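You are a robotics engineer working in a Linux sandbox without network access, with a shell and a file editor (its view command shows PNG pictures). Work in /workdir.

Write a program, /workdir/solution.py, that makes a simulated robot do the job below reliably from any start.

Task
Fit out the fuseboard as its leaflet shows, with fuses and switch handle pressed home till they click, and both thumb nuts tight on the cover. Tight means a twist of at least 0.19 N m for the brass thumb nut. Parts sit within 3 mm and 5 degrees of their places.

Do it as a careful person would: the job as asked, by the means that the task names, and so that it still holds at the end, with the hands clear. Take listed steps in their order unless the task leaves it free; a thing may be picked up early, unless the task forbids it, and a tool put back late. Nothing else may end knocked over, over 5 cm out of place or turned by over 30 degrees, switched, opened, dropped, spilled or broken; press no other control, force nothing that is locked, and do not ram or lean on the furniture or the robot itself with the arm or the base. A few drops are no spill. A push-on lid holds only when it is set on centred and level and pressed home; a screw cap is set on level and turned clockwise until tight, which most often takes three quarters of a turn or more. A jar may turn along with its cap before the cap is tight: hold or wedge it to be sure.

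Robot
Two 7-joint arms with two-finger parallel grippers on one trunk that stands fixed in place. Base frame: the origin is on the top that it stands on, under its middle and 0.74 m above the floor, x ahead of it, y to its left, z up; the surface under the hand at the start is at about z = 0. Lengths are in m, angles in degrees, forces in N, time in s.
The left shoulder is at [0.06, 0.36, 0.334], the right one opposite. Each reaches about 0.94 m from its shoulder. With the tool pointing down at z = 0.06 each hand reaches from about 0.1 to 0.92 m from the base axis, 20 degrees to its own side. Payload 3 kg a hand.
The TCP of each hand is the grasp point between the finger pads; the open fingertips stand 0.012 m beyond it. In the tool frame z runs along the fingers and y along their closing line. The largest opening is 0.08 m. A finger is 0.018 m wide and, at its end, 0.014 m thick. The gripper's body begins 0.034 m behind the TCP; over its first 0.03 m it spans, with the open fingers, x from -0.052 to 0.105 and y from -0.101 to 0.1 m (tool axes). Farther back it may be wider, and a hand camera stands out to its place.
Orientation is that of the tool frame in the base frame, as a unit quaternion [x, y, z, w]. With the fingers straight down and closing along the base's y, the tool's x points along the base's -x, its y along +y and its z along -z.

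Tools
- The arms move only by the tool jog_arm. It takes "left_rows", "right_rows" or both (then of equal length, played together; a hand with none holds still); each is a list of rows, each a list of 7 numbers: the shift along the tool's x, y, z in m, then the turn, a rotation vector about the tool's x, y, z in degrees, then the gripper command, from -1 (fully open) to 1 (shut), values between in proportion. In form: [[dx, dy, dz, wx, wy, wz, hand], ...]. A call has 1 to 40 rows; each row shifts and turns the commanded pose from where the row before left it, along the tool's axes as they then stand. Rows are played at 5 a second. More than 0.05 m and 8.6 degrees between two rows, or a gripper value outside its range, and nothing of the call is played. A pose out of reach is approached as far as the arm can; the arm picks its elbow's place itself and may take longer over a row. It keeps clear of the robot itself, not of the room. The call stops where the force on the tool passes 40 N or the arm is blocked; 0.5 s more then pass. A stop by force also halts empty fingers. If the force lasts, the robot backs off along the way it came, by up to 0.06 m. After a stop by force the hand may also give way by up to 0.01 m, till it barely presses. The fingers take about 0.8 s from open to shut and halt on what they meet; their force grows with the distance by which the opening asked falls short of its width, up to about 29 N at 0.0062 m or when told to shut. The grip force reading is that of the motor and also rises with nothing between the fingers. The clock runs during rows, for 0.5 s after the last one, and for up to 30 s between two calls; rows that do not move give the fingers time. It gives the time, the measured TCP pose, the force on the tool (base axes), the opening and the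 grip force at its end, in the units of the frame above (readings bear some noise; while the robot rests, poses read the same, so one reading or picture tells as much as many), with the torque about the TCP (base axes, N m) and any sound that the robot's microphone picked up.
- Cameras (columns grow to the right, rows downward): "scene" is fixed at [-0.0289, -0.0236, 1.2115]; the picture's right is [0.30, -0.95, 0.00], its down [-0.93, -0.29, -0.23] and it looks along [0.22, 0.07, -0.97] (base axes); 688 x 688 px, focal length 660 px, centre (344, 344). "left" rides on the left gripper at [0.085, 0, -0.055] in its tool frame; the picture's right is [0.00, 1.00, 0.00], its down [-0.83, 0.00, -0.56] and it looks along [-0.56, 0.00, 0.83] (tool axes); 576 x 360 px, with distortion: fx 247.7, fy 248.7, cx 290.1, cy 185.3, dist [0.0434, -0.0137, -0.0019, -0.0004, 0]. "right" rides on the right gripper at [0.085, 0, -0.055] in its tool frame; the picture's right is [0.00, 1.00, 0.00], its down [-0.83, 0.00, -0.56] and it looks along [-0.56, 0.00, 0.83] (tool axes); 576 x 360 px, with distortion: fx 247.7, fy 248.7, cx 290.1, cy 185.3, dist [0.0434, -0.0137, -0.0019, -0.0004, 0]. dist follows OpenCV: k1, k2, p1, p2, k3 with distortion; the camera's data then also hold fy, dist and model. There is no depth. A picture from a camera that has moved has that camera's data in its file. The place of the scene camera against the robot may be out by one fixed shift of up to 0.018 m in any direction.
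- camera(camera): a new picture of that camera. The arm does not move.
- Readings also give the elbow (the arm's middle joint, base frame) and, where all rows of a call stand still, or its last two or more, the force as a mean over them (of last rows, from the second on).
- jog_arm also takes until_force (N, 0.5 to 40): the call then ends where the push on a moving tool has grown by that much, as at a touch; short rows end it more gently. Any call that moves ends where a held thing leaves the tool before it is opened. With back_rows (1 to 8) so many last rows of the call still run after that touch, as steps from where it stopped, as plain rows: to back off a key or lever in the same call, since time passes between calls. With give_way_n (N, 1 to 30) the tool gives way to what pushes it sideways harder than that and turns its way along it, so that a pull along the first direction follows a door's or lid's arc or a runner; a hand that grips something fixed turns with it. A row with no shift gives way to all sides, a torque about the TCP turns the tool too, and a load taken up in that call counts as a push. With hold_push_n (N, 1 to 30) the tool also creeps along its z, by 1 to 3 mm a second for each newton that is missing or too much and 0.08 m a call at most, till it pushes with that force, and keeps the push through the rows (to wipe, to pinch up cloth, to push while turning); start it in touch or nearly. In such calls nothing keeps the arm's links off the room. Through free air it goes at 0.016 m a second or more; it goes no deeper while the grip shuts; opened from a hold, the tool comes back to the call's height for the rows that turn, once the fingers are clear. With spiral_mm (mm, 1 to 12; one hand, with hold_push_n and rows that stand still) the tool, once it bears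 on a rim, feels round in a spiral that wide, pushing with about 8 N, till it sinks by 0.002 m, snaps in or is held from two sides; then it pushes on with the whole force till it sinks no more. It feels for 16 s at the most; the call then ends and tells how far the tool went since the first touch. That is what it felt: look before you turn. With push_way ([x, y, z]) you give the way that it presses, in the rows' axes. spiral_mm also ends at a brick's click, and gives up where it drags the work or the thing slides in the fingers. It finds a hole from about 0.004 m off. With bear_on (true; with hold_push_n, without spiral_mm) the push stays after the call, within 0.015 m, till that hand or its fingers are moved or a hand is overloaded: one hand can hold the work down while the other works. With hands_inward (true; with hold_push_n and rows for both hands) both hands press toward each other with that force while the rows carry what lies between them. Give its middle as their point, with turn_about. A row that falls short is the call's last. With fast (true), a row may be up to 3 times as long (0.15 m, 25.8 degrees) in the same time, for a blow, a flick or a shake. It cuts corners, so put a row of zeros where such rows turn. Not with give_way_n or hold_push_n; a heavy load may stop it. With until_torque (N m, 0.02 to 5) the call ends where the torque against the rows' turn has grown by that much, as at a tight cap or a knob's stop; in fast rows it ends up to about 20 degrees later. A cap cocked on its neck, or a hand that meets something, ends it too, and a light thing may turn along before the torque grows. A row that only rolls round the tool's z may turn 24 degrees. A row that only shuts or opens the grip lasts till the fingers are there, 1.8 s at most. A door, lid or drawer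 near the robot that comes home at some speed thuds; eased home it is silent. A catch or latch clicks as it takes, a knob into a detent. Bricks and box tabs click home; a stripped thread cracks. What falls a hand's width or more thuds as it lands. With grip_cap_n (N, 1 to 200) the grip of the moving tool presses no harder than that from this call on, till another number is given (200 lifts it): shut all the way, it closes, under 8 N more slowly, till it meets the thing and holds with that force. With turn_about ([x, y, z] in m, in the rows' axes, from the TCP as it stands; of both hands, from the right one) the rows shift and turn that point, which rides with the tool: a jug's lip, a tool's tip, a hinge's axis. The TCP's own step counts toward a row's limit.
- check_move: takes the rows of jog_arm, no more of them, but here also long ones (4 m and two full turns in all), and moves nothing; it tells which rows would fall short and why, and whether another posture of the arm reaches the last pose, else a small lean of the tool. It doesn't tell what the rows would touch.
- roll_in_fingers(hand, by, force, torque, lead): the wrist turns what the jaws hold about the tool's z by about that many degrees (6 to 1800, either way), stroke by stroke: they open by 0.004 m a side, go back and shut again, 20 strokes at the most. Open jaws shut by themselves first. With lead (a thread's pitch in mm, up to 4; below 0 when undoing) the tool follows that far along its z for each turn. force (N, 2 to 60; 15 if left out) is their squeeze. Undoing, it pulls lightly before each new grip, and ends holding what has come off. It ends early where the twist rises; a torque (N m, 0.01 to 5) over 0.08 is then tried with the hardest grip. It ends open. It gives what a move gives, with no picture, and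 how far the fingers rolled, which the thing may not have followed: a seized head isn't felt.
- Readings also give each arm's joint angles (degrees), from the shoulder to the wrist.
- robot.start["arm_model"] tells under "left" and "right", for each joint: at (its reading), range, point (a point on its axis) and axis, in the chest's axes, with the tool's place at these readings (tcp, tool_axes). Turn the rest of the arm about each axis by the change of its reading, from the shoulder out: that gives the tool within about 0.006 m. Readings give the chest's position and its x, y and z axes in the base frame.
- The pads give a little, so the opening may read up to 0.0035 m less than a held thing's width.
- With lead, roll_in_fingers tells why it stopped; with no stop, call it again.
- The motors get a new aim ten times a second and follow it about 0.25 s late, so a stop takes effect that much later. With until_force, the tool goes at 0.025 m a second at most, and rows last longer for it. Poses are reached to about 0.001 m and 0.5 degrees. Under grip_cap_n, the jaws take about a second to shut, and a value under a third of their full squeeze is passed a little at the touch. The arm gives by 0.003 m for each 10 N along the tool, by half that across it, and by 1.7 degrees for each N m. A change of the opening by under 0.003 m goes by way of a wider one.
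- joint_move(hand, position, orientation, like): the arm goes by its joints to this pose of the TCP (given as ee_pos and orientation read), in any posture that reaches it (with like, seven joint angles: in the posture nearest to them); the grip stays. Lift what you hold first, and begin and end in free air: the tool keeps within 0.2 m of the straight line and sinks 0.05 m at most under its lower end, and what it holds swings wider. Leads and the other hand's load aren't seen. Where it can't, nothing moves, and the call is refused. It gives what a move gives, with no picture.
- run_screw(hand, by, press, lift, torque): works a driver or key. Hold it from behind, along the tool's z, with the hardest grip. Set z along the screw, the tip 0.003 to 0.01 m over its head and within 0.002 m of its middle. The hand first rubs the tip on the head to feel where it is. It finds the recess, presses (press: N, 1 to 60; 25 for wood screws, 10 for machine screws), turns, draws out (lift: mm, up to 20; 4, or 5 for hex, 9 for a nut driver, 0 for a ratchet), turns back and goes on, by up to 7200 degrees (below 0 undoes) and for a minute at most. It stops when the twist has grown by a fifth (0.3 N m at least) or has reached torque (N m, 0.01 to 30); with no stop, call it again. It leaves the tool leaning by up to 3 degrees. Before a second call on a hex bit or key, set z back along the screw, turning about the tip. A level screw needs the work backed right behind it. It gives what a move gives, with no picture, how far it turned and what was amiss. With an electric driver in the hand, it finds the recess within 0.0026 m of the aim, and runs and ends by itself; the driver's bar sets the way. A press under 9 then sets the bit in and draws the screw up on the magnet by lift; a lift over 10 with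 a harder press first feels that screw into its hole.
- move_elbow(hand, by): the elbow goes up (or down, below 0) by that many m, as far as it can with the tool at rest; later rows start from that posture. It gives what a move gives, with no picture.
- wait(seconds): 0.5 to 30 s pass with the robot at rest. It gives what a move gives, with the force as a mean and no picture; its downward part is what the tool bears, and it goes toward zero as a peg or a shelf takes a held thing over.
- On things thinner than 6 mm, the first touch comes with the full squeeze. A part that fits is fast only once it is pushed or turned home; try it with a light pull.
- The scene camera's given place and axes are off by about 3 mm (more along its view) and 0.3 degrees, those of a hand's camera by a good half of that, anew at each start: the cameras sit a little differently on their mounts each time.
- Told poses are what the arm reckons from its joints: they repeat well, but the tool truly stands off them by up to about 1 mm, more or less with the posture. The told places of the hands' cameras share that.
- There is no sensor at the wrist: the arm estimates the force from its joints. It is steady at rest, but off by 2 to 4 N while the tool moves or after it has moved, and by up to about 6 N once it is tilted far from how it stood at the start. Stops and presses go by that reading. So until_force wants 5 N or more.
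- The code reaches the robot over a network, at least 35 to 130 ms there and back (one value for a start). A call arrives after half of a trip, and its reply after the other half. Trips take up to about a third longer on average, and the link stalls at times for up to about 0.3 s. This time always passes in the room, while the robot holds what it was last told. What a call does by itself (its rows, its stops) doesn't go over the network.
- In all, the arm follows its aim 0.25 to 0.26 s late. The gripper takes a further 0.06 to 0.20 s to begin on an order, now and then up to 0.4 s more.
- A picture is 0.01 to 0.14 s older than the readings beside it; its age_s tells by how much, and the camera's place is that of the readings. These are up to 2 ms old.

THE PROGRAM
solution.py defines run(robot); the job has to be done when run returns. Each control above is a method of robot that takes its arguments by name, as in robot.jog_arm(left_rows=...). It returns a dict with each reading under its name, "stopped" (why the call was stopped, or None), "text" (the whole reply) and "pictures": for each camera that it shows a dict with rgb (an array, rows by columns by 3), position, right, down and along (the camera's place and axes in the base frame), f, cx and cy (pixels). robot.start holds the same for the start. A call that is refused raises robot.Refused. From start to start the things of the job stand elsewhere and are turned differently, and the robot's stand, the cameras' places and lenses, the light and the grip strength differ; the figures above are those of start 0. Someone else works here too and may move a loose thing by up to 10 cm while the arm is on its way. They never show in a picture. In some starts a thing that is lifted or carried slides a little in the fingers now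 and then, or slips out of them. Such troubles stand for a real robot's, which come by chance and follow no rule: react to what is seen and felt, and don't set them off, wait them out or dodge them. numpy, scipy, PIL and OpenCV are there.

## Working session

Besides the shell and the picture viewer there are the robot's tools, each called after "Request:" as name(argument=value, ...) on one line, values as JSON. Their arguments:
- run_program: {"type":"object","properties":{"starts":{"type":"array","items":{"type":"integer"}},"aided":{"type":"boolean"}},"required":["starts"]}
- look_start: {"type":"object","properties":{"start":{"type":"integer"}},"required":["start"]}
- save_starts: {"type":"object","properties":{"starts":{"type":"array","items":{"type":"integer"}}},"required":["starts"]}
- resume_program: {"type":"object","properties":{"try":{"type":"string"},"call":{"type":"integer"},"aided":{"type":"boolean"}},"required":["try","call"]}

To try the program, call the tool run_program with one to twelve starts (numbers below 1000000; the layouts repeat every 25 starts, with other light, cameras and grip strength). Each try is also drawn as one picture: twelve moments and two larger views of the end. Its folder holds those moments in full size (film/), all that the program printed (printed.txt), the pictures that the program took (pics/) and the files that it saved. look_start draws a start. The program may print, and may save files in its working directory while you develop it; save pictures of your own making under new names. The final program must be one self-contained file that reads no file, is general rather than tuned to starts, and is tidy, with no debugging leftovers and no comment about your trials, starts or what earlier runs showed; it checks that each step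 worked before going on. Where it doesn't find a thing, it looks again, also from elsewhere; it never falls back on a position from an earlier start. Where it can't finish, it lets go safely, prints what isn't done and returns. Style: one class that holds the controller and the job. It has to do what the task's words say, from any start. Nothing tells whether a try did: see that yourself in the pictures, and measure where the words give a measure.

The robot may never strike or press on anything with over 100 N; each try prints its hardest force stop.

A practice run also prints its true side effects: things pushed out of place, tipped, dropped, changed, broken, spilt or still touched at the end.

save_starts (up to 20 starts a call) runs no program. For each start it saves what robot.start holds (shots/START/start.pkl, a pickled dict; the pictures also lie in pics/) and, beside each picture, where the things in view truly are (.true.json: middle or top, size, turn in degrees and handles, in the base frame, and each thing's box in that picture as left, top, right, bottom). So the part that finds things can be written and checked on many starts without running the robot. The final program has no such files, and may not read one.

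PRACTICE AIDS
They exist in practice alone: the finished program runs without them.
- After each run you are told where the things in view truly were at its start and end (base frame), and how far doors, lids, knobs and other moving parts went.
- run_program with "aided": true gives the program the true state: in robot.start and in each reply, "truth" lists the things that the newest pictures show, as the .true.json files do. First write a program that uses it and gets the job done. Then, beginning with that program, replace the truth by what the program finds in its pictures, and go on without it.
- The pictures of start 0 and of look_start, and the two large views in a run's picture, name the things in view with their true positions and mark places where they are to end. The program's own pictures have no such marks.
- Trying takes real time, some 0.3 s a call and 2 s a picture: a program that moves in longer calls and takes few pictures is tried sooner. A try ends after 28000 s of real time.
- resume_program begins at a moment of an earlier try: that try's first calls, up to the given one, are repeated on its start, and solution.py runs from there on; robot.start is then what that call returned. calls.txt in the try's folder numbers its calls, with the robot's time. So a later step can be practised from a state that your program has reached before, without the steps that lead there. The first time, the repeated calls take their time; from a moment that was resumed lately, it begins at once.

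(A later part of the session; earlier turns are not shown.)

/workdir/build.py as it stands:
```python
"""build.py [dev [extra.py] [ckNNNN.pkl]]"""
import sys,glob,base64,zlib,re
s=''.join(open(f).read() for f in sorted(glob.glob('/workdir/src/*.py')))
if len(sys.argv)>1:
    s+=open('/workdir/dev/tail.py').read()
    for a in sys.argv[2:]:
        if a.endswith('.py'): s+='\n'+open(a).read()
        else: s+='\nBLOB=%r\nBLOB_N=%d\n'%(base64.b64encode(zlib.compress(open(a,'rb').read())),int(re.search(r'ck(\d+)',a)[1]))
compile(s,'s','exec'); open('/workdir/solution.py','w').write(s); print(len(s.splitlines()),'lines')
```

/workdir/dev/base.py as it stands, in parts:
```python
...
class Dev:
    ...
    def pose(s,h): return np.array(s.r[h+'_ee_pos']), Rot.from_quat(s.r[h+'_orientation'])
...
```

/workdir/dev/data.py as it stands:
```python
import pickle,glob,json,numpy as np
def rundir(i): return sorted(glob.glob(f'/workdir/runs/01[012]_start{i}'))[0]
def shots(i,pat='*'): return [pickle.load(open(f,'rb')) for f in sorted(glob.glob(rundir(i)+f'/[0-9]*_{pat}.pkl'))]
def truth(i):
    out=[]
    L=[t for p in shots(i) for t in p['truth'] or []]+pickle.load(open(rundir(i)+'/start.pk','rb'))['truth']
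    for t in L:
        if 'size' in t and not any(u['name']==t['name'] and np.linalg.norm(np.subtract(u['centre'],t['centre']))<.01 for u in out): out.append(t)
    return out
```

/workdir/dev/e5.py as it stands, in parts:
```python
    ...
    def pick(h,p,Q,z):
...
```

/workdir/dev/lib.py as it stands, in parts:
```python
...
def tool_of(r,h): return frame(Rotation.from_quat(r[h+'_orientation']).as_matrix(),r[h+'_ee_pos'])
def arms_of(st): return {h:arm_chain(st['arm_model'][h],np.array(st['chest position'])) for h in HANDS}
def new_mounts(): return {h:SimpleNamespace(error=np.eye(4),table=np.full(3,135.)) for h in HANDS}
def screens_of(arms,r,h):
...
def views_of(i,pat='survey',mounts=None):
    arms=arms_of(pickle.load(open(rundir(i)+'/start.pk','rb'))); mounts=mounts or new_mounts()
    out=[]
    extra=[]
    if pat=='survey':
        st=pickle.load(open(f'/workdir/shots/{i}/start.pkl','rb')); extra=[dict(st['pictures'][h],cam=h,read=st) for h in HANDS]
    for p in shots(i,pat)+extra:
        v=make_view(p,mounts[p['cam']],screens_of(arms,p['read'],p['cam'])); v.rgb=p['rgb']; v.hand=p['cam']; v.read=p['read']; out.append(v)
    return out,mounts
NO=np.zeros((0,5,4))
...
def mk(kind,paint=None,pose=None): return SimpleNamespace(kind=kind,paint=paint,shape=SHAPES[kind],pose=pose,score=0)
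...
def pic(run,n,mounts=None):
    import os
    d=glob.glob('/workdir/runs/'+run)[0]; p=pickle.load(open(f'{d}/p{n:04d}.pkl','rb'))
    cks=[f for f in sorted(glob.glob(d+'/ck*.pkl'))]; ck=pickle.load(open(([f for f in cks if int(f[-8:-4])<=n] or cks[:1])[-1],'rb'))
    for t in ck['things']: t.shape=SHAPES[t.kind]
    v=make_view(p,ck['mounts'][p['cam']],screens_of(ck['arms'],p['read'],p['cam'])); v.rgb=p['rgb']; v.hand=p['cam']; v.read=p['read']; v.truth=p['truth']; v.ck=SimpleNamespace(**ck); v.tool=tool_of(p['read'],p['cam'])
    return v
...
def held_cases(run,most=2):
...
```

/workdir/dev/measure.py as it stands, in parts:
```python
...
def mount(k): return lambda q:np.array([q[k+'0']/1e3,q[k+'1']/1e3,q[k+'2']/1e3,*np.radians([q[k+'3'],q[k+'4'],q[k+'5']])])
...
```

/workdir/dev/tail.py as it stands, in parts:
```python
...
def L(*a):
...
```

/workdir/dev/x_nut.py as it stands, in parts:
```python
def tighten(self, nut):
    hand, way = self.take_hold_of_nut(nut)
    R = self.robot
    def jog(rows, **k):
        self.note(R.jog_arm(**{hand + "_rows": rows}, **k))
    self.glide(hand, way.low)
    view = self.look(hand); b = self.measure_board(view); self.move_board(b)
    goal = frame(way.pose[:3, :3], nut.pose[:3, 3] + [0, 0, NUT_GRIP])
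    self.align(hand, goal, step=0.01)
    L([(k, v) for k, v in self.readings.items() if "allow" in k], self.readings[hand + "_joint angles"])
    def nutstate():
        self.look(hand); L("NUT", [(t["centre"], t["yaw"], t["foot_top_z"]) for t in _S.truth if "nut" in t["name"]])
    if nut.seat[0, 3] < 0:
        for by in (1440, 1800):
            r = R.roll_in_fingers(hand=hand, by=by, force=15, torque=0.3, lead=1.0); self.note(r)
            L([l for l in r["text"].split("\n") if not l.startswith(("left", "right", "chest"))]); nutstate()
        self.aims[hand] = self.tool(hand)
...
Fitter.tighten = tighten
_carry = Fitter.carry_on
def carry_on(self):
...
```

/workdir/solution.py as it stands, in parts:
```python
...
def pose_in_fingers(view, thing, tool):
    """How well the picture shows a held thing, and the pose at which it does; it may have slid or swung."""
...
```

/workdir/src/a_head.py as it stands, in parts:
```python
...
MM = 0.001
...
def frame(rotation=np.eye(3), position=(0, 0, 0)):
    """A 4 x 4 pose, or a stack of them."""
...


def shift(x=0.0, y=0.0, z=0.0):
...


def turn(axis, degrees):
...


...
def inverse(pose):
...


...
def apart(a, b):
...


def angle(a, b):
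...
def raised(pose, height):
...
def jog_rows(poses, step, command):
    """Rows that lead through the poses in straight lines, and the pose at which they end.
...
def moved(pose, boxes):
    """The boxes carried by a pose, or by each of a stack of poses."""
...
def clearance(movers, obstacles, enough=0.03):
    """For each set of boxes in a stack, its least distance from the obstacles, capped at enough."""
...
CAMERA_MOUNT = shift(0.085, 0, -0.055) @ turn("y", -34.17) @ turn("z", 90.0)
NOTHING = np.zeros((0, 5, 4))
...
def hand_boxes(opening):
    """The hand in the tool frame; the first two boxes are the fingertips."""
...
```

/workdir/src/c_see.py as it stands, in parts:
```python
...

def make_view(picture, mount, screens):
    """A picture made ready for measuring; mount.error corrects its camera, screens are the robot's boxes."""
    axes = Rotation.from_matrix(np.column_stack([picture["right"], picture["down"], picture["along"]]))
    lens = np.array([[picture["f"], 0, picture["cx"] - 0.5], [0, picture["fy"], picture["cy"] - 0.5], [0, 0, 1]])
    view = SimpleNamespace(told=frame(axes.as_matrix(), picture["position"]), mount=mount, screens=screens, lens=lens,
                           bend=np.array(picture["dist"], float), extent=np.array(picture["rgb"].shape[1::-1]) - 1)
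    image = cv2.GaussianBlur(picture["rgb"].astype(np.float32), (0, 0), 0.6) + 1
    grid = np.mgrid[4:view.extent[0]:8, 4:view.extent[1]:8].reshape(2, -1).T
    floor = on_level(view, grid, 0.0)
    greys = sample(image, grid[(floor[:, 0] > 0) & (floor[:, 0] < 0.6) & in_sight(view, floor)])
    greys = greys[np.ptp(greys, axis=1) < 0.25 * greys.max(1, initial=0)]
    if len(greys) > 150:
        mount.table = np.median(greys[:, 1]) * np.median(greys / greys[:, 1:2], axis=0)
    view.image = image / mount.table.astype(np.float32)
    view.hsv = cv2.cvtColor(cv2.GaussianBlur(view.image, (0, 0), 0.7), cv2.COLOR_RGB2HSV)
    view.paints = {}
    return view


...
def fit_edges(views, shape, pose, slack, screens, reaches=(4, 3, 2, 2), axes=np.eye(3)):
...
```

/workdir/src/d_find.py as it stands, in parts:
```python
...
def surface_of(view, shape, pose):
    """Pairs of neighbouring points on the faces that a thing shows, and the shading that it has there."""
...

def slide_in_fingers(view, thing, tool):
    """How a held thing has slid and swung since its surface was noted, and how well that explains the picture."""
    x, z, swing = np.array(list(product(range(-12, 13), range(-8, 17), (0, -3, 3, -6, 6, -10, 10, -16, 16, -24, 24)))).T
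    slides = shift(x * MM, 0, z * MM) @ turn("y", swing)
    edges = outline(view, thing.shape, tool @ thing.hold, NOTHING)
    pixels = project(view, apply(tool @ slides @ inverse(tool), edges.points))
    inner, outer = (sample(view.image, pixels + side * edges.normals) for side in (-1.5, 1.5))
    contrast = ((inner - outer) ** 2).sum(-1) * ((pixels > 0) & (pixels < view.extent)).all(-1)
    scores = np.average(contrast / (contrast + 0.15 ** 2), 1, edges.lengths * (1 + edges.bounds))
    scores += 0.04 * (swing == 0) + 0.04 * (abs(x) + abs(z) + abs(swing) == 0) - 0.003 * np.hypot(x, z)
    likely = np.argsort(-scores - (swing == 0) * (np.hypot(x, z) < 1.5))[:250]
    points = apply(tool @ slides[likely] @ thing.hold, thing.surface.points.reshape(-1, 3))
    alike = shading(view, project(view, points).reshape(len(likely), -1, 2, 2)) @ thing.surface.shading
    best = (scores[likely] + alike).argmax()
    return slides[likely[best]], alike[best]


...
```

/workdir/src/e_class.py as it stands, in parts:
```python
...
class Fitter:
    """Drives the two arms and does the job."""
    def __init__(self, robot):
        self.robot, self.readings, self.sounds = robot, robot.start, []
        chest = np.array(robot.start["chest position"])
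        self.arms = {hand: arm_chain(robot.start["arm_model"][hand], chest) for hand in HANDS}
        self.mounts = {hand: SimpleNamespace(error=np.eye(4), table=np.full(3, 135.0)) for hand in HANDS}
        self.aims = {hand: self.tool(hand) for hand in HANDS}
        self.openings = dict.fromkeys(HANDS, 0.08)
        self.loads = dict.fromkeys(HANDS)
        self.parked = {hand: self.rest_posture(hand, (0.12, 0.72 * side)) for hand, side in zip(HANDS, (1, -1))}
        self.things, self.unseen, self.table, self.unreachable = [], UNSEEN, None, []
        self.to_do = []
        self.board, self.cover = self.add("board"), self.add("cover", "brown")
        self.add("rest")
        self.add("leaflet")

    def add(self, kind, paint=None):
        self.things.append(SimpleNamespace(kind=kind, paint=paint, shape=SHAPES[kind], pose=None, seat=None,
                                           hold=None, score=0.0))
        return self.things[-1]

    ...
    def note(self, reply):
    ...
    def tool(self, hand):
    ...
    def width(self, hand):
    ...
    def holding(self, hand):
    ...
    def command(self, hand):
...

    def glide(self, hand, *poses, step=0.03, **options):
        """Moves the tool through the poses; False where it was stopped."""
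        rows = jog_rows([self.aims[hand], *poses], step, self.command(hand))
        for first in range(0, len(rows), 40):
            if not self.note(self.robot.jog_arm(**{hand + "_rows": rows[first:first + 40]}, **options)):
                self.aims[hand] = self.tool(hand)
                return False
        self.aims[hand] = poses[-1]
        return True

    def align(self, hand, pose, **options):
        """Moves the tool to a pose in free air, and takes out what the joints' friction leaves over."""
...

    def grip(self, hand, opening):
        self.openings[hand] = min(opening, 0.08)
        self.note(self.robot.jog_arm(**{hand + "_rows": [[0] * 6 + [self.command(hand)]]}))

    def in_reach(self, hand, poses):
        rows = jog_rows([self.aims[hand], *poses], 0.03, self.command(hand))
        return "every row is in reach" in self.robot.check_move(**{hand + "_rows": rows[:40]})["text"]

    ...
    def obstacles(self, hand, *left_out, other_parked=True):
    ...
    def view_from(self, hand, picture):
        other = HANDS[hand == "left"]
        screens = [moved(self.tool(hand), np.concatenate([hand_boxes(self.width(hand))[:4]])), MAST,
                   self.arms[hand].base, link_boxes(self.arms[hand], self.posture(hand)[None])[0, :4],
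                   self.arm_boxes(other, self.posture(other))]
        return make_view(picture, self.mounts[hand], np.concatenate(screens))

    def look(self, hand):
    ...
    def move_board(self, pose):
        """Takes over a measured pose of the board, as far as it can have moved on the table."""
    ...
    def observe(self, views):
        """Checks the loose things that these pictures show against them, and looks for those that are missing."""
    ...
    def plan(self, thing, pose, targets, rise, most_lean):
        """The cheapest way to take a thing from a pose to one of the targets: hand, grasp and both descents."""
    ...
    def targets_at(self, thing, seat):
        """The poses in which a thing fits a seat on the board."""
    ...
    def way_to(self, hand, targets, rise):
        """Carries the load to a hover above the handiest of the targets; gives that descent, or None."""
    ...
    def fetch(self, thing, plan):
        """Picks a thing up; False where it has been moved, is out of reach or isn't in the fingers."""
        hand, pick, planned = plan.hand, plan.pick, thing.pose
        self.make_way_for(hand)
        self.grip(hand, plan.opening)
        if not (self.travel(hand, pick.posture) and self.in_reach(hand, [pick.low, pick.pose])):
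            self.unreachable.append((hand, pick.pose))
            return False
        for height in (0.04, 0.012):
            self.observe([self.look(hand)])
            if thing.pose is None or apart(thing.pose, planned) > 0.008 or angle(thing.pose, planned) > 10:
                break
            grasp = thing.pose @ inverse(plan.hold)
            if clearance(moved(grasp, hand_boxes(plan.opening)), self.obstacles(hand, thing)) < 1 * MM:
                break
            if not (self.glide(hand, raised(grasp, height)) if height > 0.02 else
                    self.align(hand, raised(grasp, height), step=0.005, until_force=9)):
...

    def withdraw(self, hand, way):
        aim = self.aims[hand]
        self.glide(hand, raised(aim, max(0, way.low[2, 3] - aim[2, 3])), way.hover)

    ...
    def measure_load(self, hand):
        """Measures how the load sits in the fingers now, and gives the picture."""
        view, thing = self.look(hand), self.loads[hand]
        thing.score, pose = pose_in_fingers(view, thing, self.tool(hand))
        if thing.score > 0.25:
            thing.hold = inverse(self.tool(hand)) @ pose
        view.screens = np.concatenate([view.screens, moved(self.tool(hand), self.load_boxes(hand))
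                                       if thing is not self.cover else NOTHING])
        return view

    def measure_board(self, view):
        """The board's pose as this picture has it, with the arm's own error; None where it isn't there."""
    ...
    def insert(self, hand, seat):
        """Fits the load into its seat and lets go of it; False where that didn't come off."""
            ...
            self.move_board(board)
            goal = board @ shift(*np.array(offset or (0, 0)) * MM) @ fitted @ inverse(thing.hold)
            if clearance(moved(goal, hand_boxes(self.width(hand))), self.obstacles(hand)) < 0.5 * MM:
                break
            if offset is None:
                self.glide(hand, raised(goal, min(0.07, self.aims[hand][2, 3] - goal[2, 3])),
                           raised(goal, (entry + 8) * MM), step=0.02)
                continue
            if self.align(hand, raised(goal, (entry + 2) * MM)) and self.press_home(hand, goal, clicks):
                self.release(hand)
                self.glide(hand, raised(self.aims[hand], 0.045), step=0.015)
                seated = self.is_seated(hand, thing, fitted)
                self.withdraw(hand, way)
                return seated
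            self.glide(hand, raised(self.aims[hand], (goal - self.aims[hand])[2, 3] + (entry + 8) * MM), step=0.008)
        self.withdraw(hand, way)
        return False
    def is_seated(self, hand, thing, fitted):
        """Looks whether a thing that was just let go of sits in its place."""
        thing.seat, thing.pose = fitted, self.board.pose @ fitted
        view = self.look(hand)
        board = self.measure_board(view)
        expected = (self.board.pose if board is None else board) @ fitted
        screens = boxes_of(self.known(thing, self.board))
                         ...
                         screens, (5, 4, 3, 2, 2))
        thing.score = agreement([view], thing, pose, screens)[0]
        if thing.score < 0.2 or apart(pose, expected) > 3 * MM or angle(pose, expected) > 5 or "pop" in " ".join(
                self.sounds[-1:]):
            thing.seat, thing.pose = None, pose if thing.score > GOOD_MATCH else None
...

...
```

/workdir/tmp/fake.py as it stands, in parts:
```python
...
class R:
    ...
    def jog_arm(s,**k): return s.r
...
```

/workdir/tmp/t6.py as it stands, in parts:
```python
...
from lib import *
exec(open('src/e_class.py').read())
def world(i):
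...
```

```bash
cd /workdir; export OMP_NUM_THREADS=1 OPENBLAS_NUM_THREADS=1; python - <<'E'
s=open('src/c_see.py').read()
i=s.index('def make_view'); j=s.index('    image = cv2.GaussianBlur(picture')
s=s[:i]+'''def make_view(picture, tool, mount, screens):
    """A picture made ready for measuring; screens are the robot's boxes.

    The mount keeps what is known of its camera: the shifts of its told place from the tool's, the error of
    its seat on the hand, and the colour in which it shows the table.
    """
    axes = Rotation.from_matrix(np.column_stack([picture["right"], picture["down"], picture["along"]]))
    mount.shifts.append(picture["position"] - (tool @ CAMERA_MOUNT)[:3, 3])
    told = frame(axes.as_matrix(), picture["position"] - np.median(mount.shifts, axis=0))
    lens = np.array([[picture["f"], 0, picture["cx"] - 0.5], [0, picture["fy"], picture["cy"] - 0.5], [0, 0, 1]])
    view = SimpleNamespace(told=told, tool=told @ inverse(CAMERA_MOUNT), mount=mount, screens=screens, lens=lens,
                           bend=np.array(picture["dist"], float), extent=np.array(picture["rgb"].shape[1::-1]) - 1)
'''+s[j:]
open('src/c_see.py','w').write(s)
s=open('dev/lib.py').read()
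s=s.replace("SimpleNamespace(error=np.eye(4),table","SimpleNamespace(shifts=[],error=np.eye(4),table")
s=s.replace("make_view(p,mounts[p['cam']],","make_view(p,tool_of(p['read'],p['cam']),mounts[p['cam']],")
s=s.replace("    v=make_view(p,ck['mounts'][p['cam']],","    if not hasattr(ck['mounts']['left'],'shifts'): [setattr(m,'shifts',[]) for m in ck['mounts'].values()]\n    v=make_view(p,tool_of(p['read'],p['cam']),ck['mounts'][p['cam']],").replace("; v.tool=tool_of(p['read'],p['cam'])","")
open('dev/lib.py','w').write(s)
E
python tmp/u2.py 014_start0;python tmp/u2.py 014_start3
cat > tmp/u4.py <<'E'
import sys; sys.path.insert(0,'dev')
from lib import *
for n,kind,paint,hold,k in held_cases(sys.argv[1]):
    v=pic(sys.argv[1],n); t=mk(kind,paint)
    if n in(599,601): hold=shift(.001,0,.007)@hold
    p=fit_edges([v],t.shape,v.tool@hold,[1,.7,1,.05,.02,.05],NO,(4,3,2,2),v.tool[:3,:3]); print('\n'*(k==0),n,v.hand[0],paint,kind,((inverse(v.tool)@p-hold)[:3,3]*1e3).round(1),end='')
E
python tmp/u4.py 014_start0
```

```text
55 r red shield 4330 | 0 0 p0 s0.70 (0/0)
89 l blue shield 4094 | 0 0 p0 s0.47 (0/0)
117 r white shield 4369 | 0 0 p0 s0.94 (0/0)
142 r green shield 4770 | 0 0 p0 s0.82 (0/1)
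172 l white shield 4091 | 0 0 p0 s0.94 (0/0)
217 r yellow shield 4544 | 0 0 p0 s0.61 (0/0)
246 r red carrier 2161 | 0 0 p0 s0.61 (1/0)
268 r red carrier 4217 | 0 0 p0 s0.92 (2/2) | 1 -1 p0 s0.83 (3/1) | 1 -1 p0 s0.78 (4/2) | 1 -1 p0 s0.77 (7/5) | 1 -1 p0 s0.76 (7/5) | -1 0 p3 s0.78 (4/4) | -1 0 p3 s0.77 (24/23) | -1 0 p3 s0.82 (1/1)
426 r red carrier 4203 | 0 0 p0 s0.93 (2/2) | 0 0 p0 s0.93 (2/2) | 0 0 p0 s0.92 (2/2) | 0 0 p0 s0.84 (2/1) | 0 0 p0 s0.87 (3/2) | -2 5 p0 s0.76 (1/1) | -2 5 p0 s0.77 (2/2) | 0 4 p0 s0.78 (2/3)
550 r blue carrier 4213 | 0 0 p0 s0.94 (1/1) | 0 0 p0 s0.87 (2/3) | 0 0 p0 s0.84 (1/2)
599 l white carrier 3528 | 0 0 p0 s0.78 (15/15) | 1 -1 p0 s0.77 (29/32) | 2 -2 p0 s0.72 (33/36) | -1 0 p0 s0.61 (33/37) | 1 -2 p3 s0.67 (36/39) | 1 -2 p0 s0.56 (31/38) | 0 -4 p24 s0.31 (62/67) | -3 -2 p24 s0.13 (42/56)
748 l white carrier 3650 | 0 0 p0 s0.86 (0/0)
778 r green carrier 4239 | 0 0 p0 s0.90 (0/0) | 1 -1 p0 s0.86 (3/4) | 1 -1 p3 s0.66 (1/0)0.2770524024963379

54 r brown cover 1323 | 0 0 p0 s0.68 (1/0)
80 r brass nut 1421 | 0 0 p0 s0.80 (0/0)0.09685277938842773

 55 r red shield [0.9 0.  0.2] 57 r red shield [0.9 0.  0.2]
 89 l blue shield [ 0.5 -0.3  1.7] 91 l blue shield [ 0.9 -0.2  1.4]
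 117 r white shield [ 1.3  0.  -0.5] 119 r white shield [ 1.3  0.  -0.6]
 142 r green shield [-0.6  0.1 -0.9] 144 r green shield [-0.4  0.  -1. ]
 172 l white shield [ 1.1 -0.2  1.6] 174 l white shield [ 1.  -0.2  1.6]
 217 r yellow shield [0.2 0.1 0. ] 219 r yellow shield [ 0.3  0.  -0. ]
 246 r red carrier [ 0.4  0.3 -0.6] 248 r red carrier [ 1.   0.4 -1.2]
 268 r red carrier [ 0.9  0.  -0.9] 270 r red carrier [ 0.9  0.  -0.9]
 426 r red carrier [ 0.5  0.1 -0.5] 428 r red carrier [ 0.6  0.1 -0.6]
 550 r blue carrier [ 0.6  0.2 -0.4] 552 r blue carrier [ 0.3  0.1 -0.3]
 599 l white carrier [ 0.6 -0.6 -0.6] 601 l white carrier [ 0.2 -0.5 -0.5]
 748 l white carrier [ 1.1 -0.2  0.6] 750 l white carrier [ 1.2 -0.3  0.5]
 778 r green carrier [1.1 0.1 0.2] 780 r green carrier [ 0.5  0.  -0.1]
```

```bash
cd /workdir; export OMP_NUM_THREADS=1 OPENBLAS_NUM_THREADS=1; python - <<'E'
s=open('src/d_find.py').read()
s=s.replace('''    x, z, swing = np.array(list(product(range(-12, 13), range(-8, 17), (0, -3, 3, -6, 6, -10, 10, -16, 16, -24, 24)))).T
''','''    swings = [0, *np.outer([2, 4, 7, 11, 16, 24], [1, -1]).ravel()]
    x, z, swing = np.array(list(product(range(-12, 13), range(-8, 17), swings))).T
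''').replace("def slide_in_fingers(view, thing, tool):","def slide_in_fingers(view, thing):").replace("    slides = shift(x * MM, 0, z * MM) @ turn(\"y\", swing)\n","    tool, slides = view.tool, shift(x * MM, 0, z * MM) @ turn(\"y\", swing)\n")
s=s.replace('''def slide_in_fingers''','''def fit_hold(view, shape, hold):
    """Where a thing sits in the fingers, given about where, and how it is turned."""
    return inverse(view.tool) @ fit_edges([view], shape, view.tool @ hold, [1, 0.5, 1, 0.02, 0.02, 0.02], NOTHING,
                                          (4, 3, 2, 2), view.tool[:3, :3])


def slide_in_fingers''')
open('src/d_find.py','w').write(s)

s=open('src/e_class.py').read()
s=s.replace("SimpleNamespace(error=np.eye(4), table","SimpleNamespace(shifts=[], error=np.eye(4), table")
i=s.index('    def glide('); j=s.index('    def grip(')
s=s[:i]+'''    def glide(self, hand, *poses, step=0.03, **options):
        """Moves the tool through the poses; False where it was stopped."""
        rows, end = jog_rows([self.aims[hand], *poses], step, self.command(hand))
        arrived = all(self.note(self.robot.jog_arm(**{hand + "_rows": rows[first:first + 40]}, **options))
                      for first in range(0, len(rows), 40))
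        self.aims[hand] = end if arrived else self.tool(hand)
        return arrived

'''+s[j:]
s=s.replace("rows = jog_rows([self.aims[hand], *poses], 0.03,","rows, _ = jog_rows([self.aims[hand], *poses], 0.03,")
s=s.replace("np.concatenate([hand_boxes(self.width(hand))[:4]])","hand_boxes(self.width(hand))[:4]").replace("make_view(picture, self.mounts[hand],","make_view(picture, self.tool(hand), self.mounts[hand],")
i=s.index('        for height in (0.04, 0.012):'); j=s.index('    def withdraw(')
s=s[:i]+'''        for height in (0.04, 0.0):
            self.observe([self.look(hand)])
            if thing.pose is None or apart(thing.pose, planned) > 0.008 or angle(thing.pose, planned) > 10:
                break
            grasp = thing.pose @ inverse(plan.hold)
            if clearance(moved(grasp, hand_boxes(plan.opening)), self.obstacles(hand, thing)) < 1 * MM:
                break
            self.glide(hand, raised(grasp, height), **({} if height else {"step": 0.005, "until_force": 9}))
            if apart(self.tool(hand), raised(grasp, height)) > 2.5 * MM:
                break
        else:
            self.grip(hand, 0.0)
            if abs(self.width(hand) - plan.width + 1 * MM) < 3 * MM:
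                self.take_up(hand, thing, grasp @ plan.hold)
                self.glide(hand, raised(grasp, 0.02), step=0.015)
                self.glide(hand, raised(grasp, 0.04), pick.hover)
                return self.holding(hand)
            self.grip(hand, plan.opening)
        self.withdraw(hand, pick)
        return False

    def take_up(self, hand, thing, pose):
        """Notes how a thing that the fingers have just closed on sits in them, and how it looks there."""
        view = self.look(hand)
        thing.hold = fit_hold(view, thing.shape, inverse(view.tool) @ pose)
        thing.surface = surface_of(view, thing.shape, view.tool @ thing.hold)
        thing.pose, self.loads[hand] = None, thing

'''+s[j:]
s=s.replace('''        thing.score, pose = pose_in_fingers(view, thing, self.tool(hand))
        if thing.score > 0.25:
            thing.hold = inverse(self.tool(hand)) @ pose
''','''        slide, thing.score = slide_in_fingers(view, thing)
        if not np.allclose(slide, np.eye(4)):
            thing.hold = fit_hold(view, thing.shape, slide @ thing.hold)
''')
s=s.replace("if self.align(hand, raised(goal, (entry + 2) * MM)) and self.press_home","if self.glide(hand, raised(goal, (entry + 2) * MM)) and self.press_home")
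s=s.replace('''        if thing.score < 0.2 or apart(pose, expected) > 3 * MM or angle(pose, expected) > 5 or "pop" in " ".join(
                self.sounds[-1:]):''','''        if thing.score < 0.15 or apart(pose, expected) > 7 * MM or "pop" in " ".join(self.sounds[-1:]):''')
s=s.replace("hold=None, score=0.0))","hold=None, surface=None, score=0.0))")
open('src/e_class.py','w').write(s)
s=open('dev/x_nut.py').read()
s=s.replace("self.align(hand, goal, step=0.01)","self.glide(hand, goal, step=0.01)")
s=s[:s.index('_carry =')]
open('dev/x_nut.py','w').write(s)
E
cat > dev/x_fun.py <<'E'
_insert = Fitter.insert
MODE = os.getcwd().split("start")[-1]
def insert(self, hand, seat):
    thing = self.loads[hand]
    if thing.kind not in ("carrier", "handle"): return _insert(self, hand, seat)
    way = self.way_to(hand, self.targets_at(thing, seat), 0.019)
    fitted = inverse(self.board.pose) @ way.target
    def F(): return np.array(self.readings[hand + "_wrist_force"]) @ self.board.pose[:3, :3]
    def st(tag, f0): L("ST", tag, "at", ((self.tool(hand) - goal)[:3, 3] @ self.board.pose[:3, :3] * 1e3).round(1), "dF", (F() - f0).round(1), self.readings.get("heard") or "")
    if MODE == "0": offs = [(0, 0), (0, 0), (1, 0), (-1, 0), (1.7, 0), (-1.7, 0), (2.5, 0), (-2.5, 0), (3.5, 0), (0, 1), (0, -1), (0, 1.7), (0, -1.7), (0, 2.5), (0, -2.5), (1.7, 1.7)]
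    else: offs = [(0, 0), (0, 0), (2.5, 0), (-2.5, 0), (0, 2), (0, -2), (2, 2), (-3.5, 0)]
    for k, off in enumerate(offs):
        board = self.measure_board(self.measure_load(hand)); self.move_board(board)
        goal = board @ fitted @ inverse(thing.hold); aim = board @ shift(*np.array(off) * MM) @ fitted @ inverse(thing.hold)
        if k == 0:
            self.glide(hand, raised(goal, 0.019)); continue
        self.glide(hand, raised(aim, 0.014)); self.glide(hand, raised(aim, 0.0095), step=0.003); f0 = F(); L("ST ---", thing.kind, off); st("free", 0 * f0)
        if MODE == "0":
            for z in (6.0, 5.0, 4.0, 3.0):
                self.glide(hand, raised(aim, z * MM), step=0.002); st("z%.0f" % z, f0)
                if (self.tool(hand) - goal)[2, 3] < 4.5 * MM: break
        else:
            self.glide(hand, raised(aim, 0.0045), step=0.002, until_force=5); st("touch", f0)
            t0 = self.readings["clock"]
            self.note(self.robot.jog_arm(**{hand + "_rows": [[0] * 6 + [1]] * 3}, hold_push_n=9, spiral_mm=4)); self.aims[hand] = self.tool(hand)
            st("spiral %.1fs" % (self.readings["clock"] - t0), f0); L("ST", [l for l in self.readings["text"].split("\n") if not l.startswith(("left", "right", "chest", "clock", "stops"))])
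        if self.sounds: L("ST sounds", self.sounds); self.sounds.clear()
        self.glide(hand, raised(self.aims[hand], 0.015), step=0.005)
    return _insert(self, hand, seat)
Fitter.insert = insert
_carry = Fitter.carry_on
def carry_on(self):
    self.to_do = self.to_do[-3:] if MODE == "3" else [self.to_do[7], self.to_do[12]]
    _carry(self)
Fitter.carry_on = carry_on
E
python build.py dev dev/x_nut.py dev/x_fun.py
```

```text
1707 lines
```

Request:
run_program(starts=[0,3,8], aided=true)

```text
start 0: the program ran to its end; ended at 460 s after 379 calls; force stops 0; side effects: none; picture: runs/016_start0/film.png
truly, at the start (base frame, m): spare fuseboard middle [0.244, 0.091, 0.06], turned -121.0 degrees; red fuse shield middle [0.526, -0.385, 0.008], turned 70.0 degrees; blue fuse shield middle [0.308, -0.398, 0.008], turned 110.0 degrees; white fuse shield middle [0.144, -0.173, 0.008], turned 178.0 degrees; green fuse shield middle [0.336, -0.235, 0.008], turned -9.0 degrees; white fuse shield middle [0.452, 0.01, 0.008], turned 103.0 degrees; yellow fuse shield middle [0.496, -0.249, 0.008], turned -133.0 degrees; clear fuse cover middle [0.478, 0.371, 0.033], turned -103.0 degrees; red fuse carrier middle [0.213, 0.387, 0.02], turned 80.0 degrees; blue fuse carrier middle [0.552, 0.168, 0.02], turned -173.0 degrees; green fuse carrier middle [0.369, 0.379, 0.02], turned 172.0 degrees; white fuse carrier middle [0.285, 0.618, 0.02], turned -136.0 degrees; yellow fuse carrier middle [0.439, 0.189, 0.02], turned -150.0 degrees; main switch handle middle [0.222, -0.221, 0.012], turned 142.0 degrees; brass thumb nut middle [0.554, -0.02, 0.007], turned 96.0 degrees; brass thumb nut middle [0.438, -0.131, 0.007], turned -111.0 degrees
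truly, at the end (base frame, m): spare fuseboard middle [0.243, 0.091, 0.06], turned -122.0 degrees; red fuse shield middle [0.526, -0.385, 0.008], turned 70.0 degrees; blue fuse shield middle [0.308, -0.398, 0.008], turned 110.0 degrees; white fuse shield middle [0.144, -0.173, 0.008], turned 178.0 degrees; green fuse shield middle [0.336, -0.235, 0.008], turned -9.0 degrees; white fuse shield middle [0.452, 0.01, 0.008], turned 103.0 degrees; yellow fuse shield middle [0.496, -0.249, 0.008], turned -133.0 degrees; clear fuse cover middle [0.478, 0.371, 0.033], turned -103.0 degrees; red fuse carrier middle [0.213, 0.387, 0.02], turned 80.0 degrees; blue fuse carrier middle [0.284, 0.158, 0.083], turned -121.0 degrees; green fuse carrier middle [0.369, 0.379, 0.02], turned 172.0 degrees; yellow fuse carrier middle [0.439, 0.189, 0.02], turned -150.0 degrees; main switch handle middle [0.175, -0.019, 0.082], turned -122.0 degrees; brass thumb nut middle [0.554, -0.02, 0.007], turned 96.0 degrees; brass thumb nut middle [0.438, -0.131, 0.007], turned -111.0 degrees; white pizza box lid flap middle [0.29, -0.852, 0.002], turned to 0.0 degrees (shut 90.0, open 0.0)
truly, parts that move: white pizza box lid flap turns from 90 (shut) to 0 (open) degrees: 0 at the start, 0 to 0 on the way, 0 at the end
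The blue carrier slipped out of the fingers.
calls 378 clock 460.4 cpu 116

start 3: the program ran to its end; ended at 504 s after 258 calls; force stops 1, the hardest at 52 N; side effects: none; picture: runs/016_start3/film.png
truly, at the start (base frame, m): spare fuseboard middle [0.283, -0.01, 0.06], turned -113.0 degrees; red fuse shield middle [0.34, -0.447, 0.008], turned -19.0 degrees; blue fuse shield middle [0.291, -0.263, 0.008], turned 106.0 degrees; white fuse shield middle [0.469, -0.452, 0.008], turned -118.0 degrees; green fuse shield middle [0.207, -0.308, 0.008], turned -52.0 degrees; white fuse shield middle [0.385, -0.29, 0.008], turned -85.0 degrees; yellow fuse shield middle [0.484, -0.345, 0.008], turned -94.0 degrees; clear fuse cover middle [0.378, 0.33, 0.033], turned -88.0 degrees; red fuse carrier middle [0.498, 0.154, 0.02], turned -110.0 degrees; blue fuse carrier middle [0.199, 0.319, 0.02], turned -155.0 degrees; white fuse carrier middle [0.51, 0.447, 0.02], turned 127.0 degrees; green fuse carrier middle [0.382, 0.533, 0.02], turned -162.0 degrees; white fuse carrier middle [0.468, 0.092, 0.02], turned -110.0 degrees; yellow fuse carrier middle [0.177, 0.239, 0.02], turned -88.0 degrees; main switch handle middle [0.382, -0.385, 0.012], turned 52.0 degrees; brass thumb nut middle [0.464, -0.068, 0.007], turned -144.0 degrees
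truly, at the end (base frame, m): spare fuseboard middle [0.282, -0.01, 0.06], turned -113.0 degrees; red fuse shield middle [0.34, -0.447, 0.008], turned -19.0 degrees; blue fuse shield middle [0.291, -0.263, 0.008], turned 106.0 degrees; white fuse shield middle [0.469, -0.452, 0.008], turned -118.0 degrees; clear fuse cover middle [0.294, 0.016, 0.091], turned -113.0 degrees; red fuse carrier middle [0.498, 0.154, 0.02], turned -110.0 degrees; blue fuse carrier middle [0.199, 0.319, 0.02], turned -155.0 degrees; white fuse carrier middle [0.51, 0.447, 0.02], turned 127.0 degrees; green fuse carrier middle [0.382, 0.533, 0.02], turned -162.0 degrees; white fuse carrier middle [0.468, 0.092, 0.02], turned -110.0 degrees; yellow fuse carrier middle [0.177, 0.239, 0.02], turned -88.0 degrees; main switch handle middle [0.382, -0.385, 0.012], turned 52.0 degrees; brass thumb nut middle [0.251, -0.083, 0.115], turned 158.0 degrees; white pizza box lid flap middle [0.29, -0.952, 0.002], turned to 0.0 degrees (shut 90.0, open 0.0)
truly, parts that move: white pizza box lid flap turns from 90 (shut) to 0 (open) degrees: 0 at the start, 0 to 0 on the way, 0 at the end
calls 258 clock 503.9 cpu 108

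start 8: the program ran to its end; ended at 916 s after 565 calls; force stops 0; side effects: none; picture: runs/016_start8/film.png
truly, at the start (base frame, m): spare fuseboard middle [0.333, 0.148, 0.06], turned -87.0 degrees; red fuse shield middle [0.539, -0.211, 0.008], turned 177.0 degrees; blue fuse shield middle [0.537, -0.005, 0.008], turned -52.0 degrees; white fuse shield middle [0.34, -0.152, 0.008], turned 176.0 degrees; green fuse shield middle [0.417, -0.165, 0.008], turned -127.0 degrees; white fuse shield middle [0.154, 0.098, 0.008], turned 136.0 degrees; yellow fuse shield middle [0.491, -0.346, 0.008], turned 40.0 degrees; clear fuse cover middle [0.514, 0.418, 0.033], turned 176.0 degrees; red fuse carrier middle [0.118, 0.48, 0.02], turned -160.0 degrees; blue fuse carrier middle [0.512, 0.277, 0.02], turned -152.0 degrees; white fuse carrier middle [0.393, 0.524, 0.02], turned -158.0 degrees; green fuse carrier middle [0.078, 0.562, 0.02], turned -142.0 degrees; white fuse carrier middle [0.496, 0.518, 0.02], turned 44.0 degrees; yellow fuse carrier middle [0.173, 0.432, 0.02], turned -163.0 degrees; main switch handle middle [0.518, 0.098, 0.012], turned 35.0 degrees; brass thumb nut middle [0.181, -0.041, 0.007], turned -60.0 degrees
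truly, at the end (base frame, m): spare fuseboard middle [0.322, 0.141, 0.06], turned -84.0 degrees; red fuse shield middle [0.539, -0.211, 0.008], turned 177.0 degrees; blue fuse shield middle [0.537, -0.005, 0.008], turned -52.0 degrees; green fuse shield middle [0.417, -0.165, 0.008], turned -127.0 degrees; white fuse shield middle [0.154, 0.098, 0.008], turned 136.0 degrees; yellow fuse shield middle [0.491, -0.346, 0.008], turned 40.0 degrees; clear fuse cover middle [0.514, 0.418, 0.033], turned 176.0 degrees; red fuse carrier middle [0.118, 0.48, 0.02], turned -160.0 degrees; blue fuse carrier middle [0.315, 0.219, 0.083], turned -84.0 degrees; white fuse carrier middle [0.393, 0.524, 0.02], turned -158.0 degrees; green fuse carrier middle [0.078, 0.562, 0.02], turned -142.0 degrees; white fuse carrier middle [0.496, 0.518, 0.02], turned 44.0 degrees; yellow fuse carrier middle [0.173, 0.432, 0.02], turned -163.0 degrees; main switch handle middle [0.335, 0.012, 0.082], turned 96.0 degrees; brass thumb nut middle [0.181, -0.041, 0.007], turned -60.0 degrees; brass thumb nut middle [0.457, 0.042, 0.007], turned -104.0 degrees
calls 565 clock 916.5 cpu 120
```

```bash
cd /workdir; python dev/sum.py 016_start0 | cut -c1-600; grep "ST " runs/016_start0/log.txt | sed 's/^ *ST //' | awk '/^---/{printf "\n%s",$0;next}{printf " | %s",$0}' | sed 's/  */ /g; s/ at / /g; s/\[ /[/g; s/ \]/]/g; s/| free \([^]]*\]\) dF \[[^]]*\]/\1/' | cut -c1-260 | head -34
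```

```text
#37 t79 carrier blue -78: r0 STOP#51( stopped in row 4 (right hand): the held) fetch-FAIL#51 SEARCH#51 NEW#59(blue carrier) plan_to_seat-FAIL#59 DETOUR-None SEARCH#59 NEW#64(blue carrier) r0 h.88 b.67 h.88 b.69 h.88 b.68 h.88 b.67 h.88 b.68 h.89 b.67 h.88 b.68 h.88 b.66 h.88 b.67 h.88 b.66 h.88 b.69 h.86 b.68 h.86 b.69 h.74 b.67 h.82 b.64 h.83 b.67 h.86 b.68 h.89 b.67 press_home-FAIL#213 h.87 b.68 press_home-FAIL#221 h.86 b.68 <snap> b.65 s.86
#234 t321 handle orange 130: l20 REFUSED#238 NOTRAVEL#238 fetch-FAIL#238 l20 h.89 b.64 h.92 b.57 h.92 b.59 h.91 b.59 h.92 b.58 h.88 b.56 h.87 b.57 h.87 b.58 h.87 b.57 h.88 b.58 h.82 b.54 h.83 b.58 h.84 b.55 h.84 b.59 h.83 b.53 h.84 b.58 h.83 b.66 h.84 b.58 <snap> b.61 s.92
#378 t460

--- carrier (0, 0) [-0.4 0.3 10.1] | z6 [-0.5 0.4 8.1] dF [1.1 0.2 5.2] | z5 [-0.7 0.5 6.7] dF [0.4 -0. 5.9] | z4 [-0.5 0.5 6.7] dF [-1.5 1.8 5.6] | z3 [-0.6 0.5 6.3] dF [-1.1 2.4 6.9] 
--- carrier (1, 0) [0.7 0.3 10.4] | z6 [0.7 0. 8.] dF [-0.7 2.6 1.8] | z5 [0.6 0.1 7.6] dF [-0.2 2.3 2.9] | z4 [0.3 0.1 6.4] dF [-1.2 2.9 3.5] | z3 [0.3 0.1 5.9] dF [-0.8 2.8 4.7] 
--- carrier (-1, 0) [-0.5 0.4 10.2] | z6 [-1.6 0.4 7.9] dF [-0.1 -0.3 3.1] | z5 [-1.6 0.2 7.] dF [-0.6 0.8 4.2] | z4 [-1.6 0.3 6.9] dF [2.6 -0.5 7.5] | z3 [-1.6 0.3 6.9] dF [2.7 -0.4 7.5] 
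--- carrier (1.7, 0) [1.6 0.7 9.5] | z6 [1.6 0.1 7.] dF [-2.6 1.1 2.] | z5 [1.3 0.1 6.5] dF [-0.9 1.5 4.3] | z4 [1.3 0.1 6.5] dF [-0.9 1.5 4.7] | z3 [1.2 0.3 6.4] dF [-1.2 3. 6.] 
--- carrier (-1.7, 0) [-1.9 0. 9.5] | z6 [-1.8 0.3 6.9] dF [0.7 0.6 1.9] | z5 [-1.8 0.3 6.9] dF [0.8 0.7 3.1] | z4 [-1.8 0.3 6.9] dF [2. 0.9 5.2] | z3 [-1.8 0.3 6.8] dF [2.8 0.9 7.1] 
--- carrier (2.5, 0) [2.5 0.2 10.1] | z6 [1.8 -0. 7.2] dF [-0.8 0.3 1.4] | z5 [1.5 0.4 6.7] dF [0.6 1.3 3.4] | z4 [1.5 0.3 6.7] dF [0.1 1.6 4.3] | z3 [1.4 0.3 6.5] dF [0.5 1.3 5.] 
--- carrier (-2.5, 0) [-2.6 0.1 9.7] | z6 [-2.8 -0.1 7.9] dF [1.7 0.8 2.3] | z5 [-2.9 -0. 7.9] dF [2.5 0.7 5.1] | z4 [-3. -0.1 7.9] dF [3.1 0.3 7.3] | z3 [-3.3 -0.2 7.9] dF [4. 0.4 8.8] 
--- carrier (3.5, 0) [3.4 0.1 10.] | z6 [3. 0.1 8.2] dF [-0.1 0.4 5.6] | z5 [2.5 0. 8.2] dF [1. 1.1 7.2] | z4 [2.5 -0. 8.1] dF [1. 2.4 9.4] | z3 [2.5 -0. 8.1] dF [0.4 1.2 11.2] 
--- carrier (0, 1) [-0.1 0.7 10.1] | z6 [-0.1 0.8 7.8] dF [-0.9 0.1 3.8] | z5 [-0.4 0.7 7.4] dF [-0.2 -0.5 5.1] | z4 [-0.5 0.8 6.1] dF [0. 0. 4.4] | z3 [-0.5 0.8 5.6] dF [-0.3 -0.2 5.3] 
--- carrier (0, -1) [0. -0.2 10.3] | z6 [-0.3 -0.2 8.] dF [0.8 1.6 2.4] | z5 [-0.3 -0.1 6.4] dF [0.5 2.6 3.6] | z4 [-0.5 -0.2 6.] dF [1.6 3.3 4.] | z3 [-0.4 -0.1 5.8] dF [0.9 2.5 6.] 
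--- carrier (0, 1.7) [-0.2 0.7 9.9] | z6 [-0.6 0.5 8.1] dF [-1.3 0.2 3.] | z5 [-0.6 0.5 8.] dF [-1.4 0.4 3.2] | z4 [-0.4 0.8 6.3] dF [-1.2 1.2 3.3] | z3 [-0.4 0.8 5.8] dF [-1.3 1.3 5.] 
--- carrier (0, -1.7) [-0. -2.1 9.1] | z6 [-0.1 -2. 7.9] dF [2. 0.2 5.9] | z5 [-0.3 -2. 7.9] dF [2.5 0.3 8.] | z4 [-0.3 -2. 7.9] dF [2.1 -1.8 10.5] | z3 [-0.4 -1.8 7.8] dF [2.3 -1.9 11.3] 
--- carrier (0, 2.5) [-0.2 2.7 10.] | z6 [-0.1 2.7 8.9] dF [2.1 0.7 3.1] | z5 [-0.4 2.6 8.8] dF [2.4 0.7 6.5] | z4 [-0.9 2.5 9.] dF [3.1 0.6 8.8] | z3 [-1. 2.6 8.9] dF [3.3 0.1 10.1] 
--- carrier (0, -2.5) [0. -2.1 9.5] | z6 [-0.3 -2.1 8.7] dF [3. -0.1 5.] | z5 [-0.6 -2.1 8.7] dF [3.3 -0.2 6.1] | z4 [-1. -2.3 8.6] dF [3.6 0.1 7.8] | z3 [-1.1 -2.4 8.6] dF [3.1 2.1 10.6] 
--- carrier (1.7, 1.7) [1. 1.8 9.8] | z6 [1.4 0.9 7.8] dF [-0.2 -2. 4.9] | z5 [1.2 0.8 7.4] dF [-0.5 -1.3 4.9] | z4 [1. 0.6 7.2] dF [2.3 -0.6 6.8] | z3 [0.9 0.7 6.6] dF [2.4 -0.7 9.4] 
--- handle (0, 0) [-0.1 0.7 10.2] | z6 [-0.4 0.5 6.3] dF [-1.2 0.2 0.] | z5 [-0.2 0.1 5.3] dF [-3.2 1. 0.5] | z4 [-0.2 0.1 4.] dF [-2.4 0.9 1.1] | sounds ['snap']
--- handle (1, 0) [0.9 0.6 10.4] | z6 [0.2 0.2 8.3] dF [-4.2 0.2 5.4] | z5 [-0.1 0. 5.4] dF [-3. 0.4 0.7] | z4 [0.1 -0.1 3.9] dF [-2.9 0.8 0.2] 
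--- handle (-1, 0) [-0.4 0.2 10.4] | z6 [-0.3 0.2 6.3] dF [0.2 0.5 -0.2] | z5 [-0.6 0.2 5.4] dF [0.7 -0.3 0.3] | z4 [-0.6 0.2 4.2] dF [0.7 -0.5 0.2] 
--- handle (1.7, 0) [1.1 0. 10.1] | z6 [0.7 0.4 8.4] dF [-4.8 -1. 7.2] | z5 [0.2 0.3 5.6] dF [-2.6 0.5 -0.4] | z4 [0. 0.2 3.7] dF [-2.1 -0. -0.3] 
--- handle (-1.7, 0) [-1.7 0.3 9.7] | z6 [-0.6 -0. 7.5] dF [3.2 0.5 2.5] | z5 [-0.4 0.3 6.7] dF [4. -1. 4.] | z4 [-0.3 0.2 4.] dF [3.5 -0.7 0.7] 
--- handle (2.5, 0) [2.6 0.1 9.5] | z6 [1.8 0.2 7.1] dF [-4.9 1. 5.5] | z5 [1.5 0.1 6.7] dF [-4.5 0.5 6.4] | z4 [1.2 -0. 3.2] dF [-4.8 -0.2 2.] 
--- handle (-2.5, 0) [-2.9 0.1 9.9] | z6 [-1.9 0.5 9.5] dF [-2.2 -1.7 10.7] | z5 [0.1 0.3 7.] dF [4.3 0.5 3.2] | z4 [0.3 -0.1 5.4] dF [5.8 -0.9 0.3] | z3 [0.2 -0.2 4.3] dF [7. -0.7 -0.2] 
--- handle (3.5, 0) [3.7 -0.2 9.7] | z6 [4.3 -0. 9.3] dF [-2.4 -1.6 11.8] | z5 [4.7 0.3 9.3] dF [-1.2 -1. 11.1] | z4 [4.9 0.7 9.4] dF [0.6 -2. 13.5] | z3 [5.3 0.8 9.1] dF [-0.9 -0.9 16.1] 
--- handle (0, 1) [0.2 1. 9.4] | z6 [0.6 1.1 6.8] dF [0.4 -0.3 1.6] | z5 [0.9 0.8 4.8] dF [-0.1 0.1 1.1] | z4 [0.7 0.8 3.8] dF [0.8 -2. 0.9] 
--- handle (0, -1) [0.3 -0.8 9.6] | z6 [0.4 -0.7 7.1] dF [1.2 0.7 1.3] | z5 [0.8 -0.2 6.4] dF [1.3 1.9 3.8] | z4 [0.7 -0.1 4.1] dF [2.5 2.4 -0.1] 
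--- handle (0, 1.7) [0.3 1.6 9.4] | z6 [0.8 1.1 7.] dF [1. -1.7 2.4] | z5 [0.9 1.2 6.7] dF [1.5 -3.6 5.7] | z4 [1. 0.8 3.8] dF [2.5 -4. 2.] 
--- handle (0, -1.7) [0.3 -2. 9.8] | z6 [0.6 -0.9 7.3] dF [-0.2 3.2 3.8] | z5 [0.7 -0.6 6.8] dF [0.5 3.5 4.6] | z4 [0.9 -0.1 5.] dF [1. 4.6 2.8] | z3 [0.7 -0.1 3.9] dF [2. 5.5 2.5] 
--- handle (0, 2.5) [0.6 2.7 9.8] | z6 [0.8 1.5 7.3] dF [0.1 -5.5 4.9] | z5 [0.9 1.1 6.9] dF [1.6 -4.5 5.] | z4 [0.9 1. 3.6] dF [3.3 -6. 0.] 
--- handle (0, -2.5) [-0.1 -2.4 9.3] | z6 [0.4 -1.3 7.] dF [-0.5 2.2 1.] | z5 [0.6 -1.1 6.6] dF [-1.4 3.5 2.2] | z4 [0.7 -0.7 6.3] dF [-1.3 5.4 4.2] | z3 [0.8 -0.5 3.8] dF [-0.1 5.9 0.8] 
--- handle (1.7, 1.7) [1.7 1.8 9.6] | z6 [2. 1. 7.] dF [0. -2.3 2.3] | z5 [1.8 0.7 4.7] dF [-1. -2. 0.3] | z4 [1.8 0.9 3.6] dF [-0.9 -5.1 1.2] 
```

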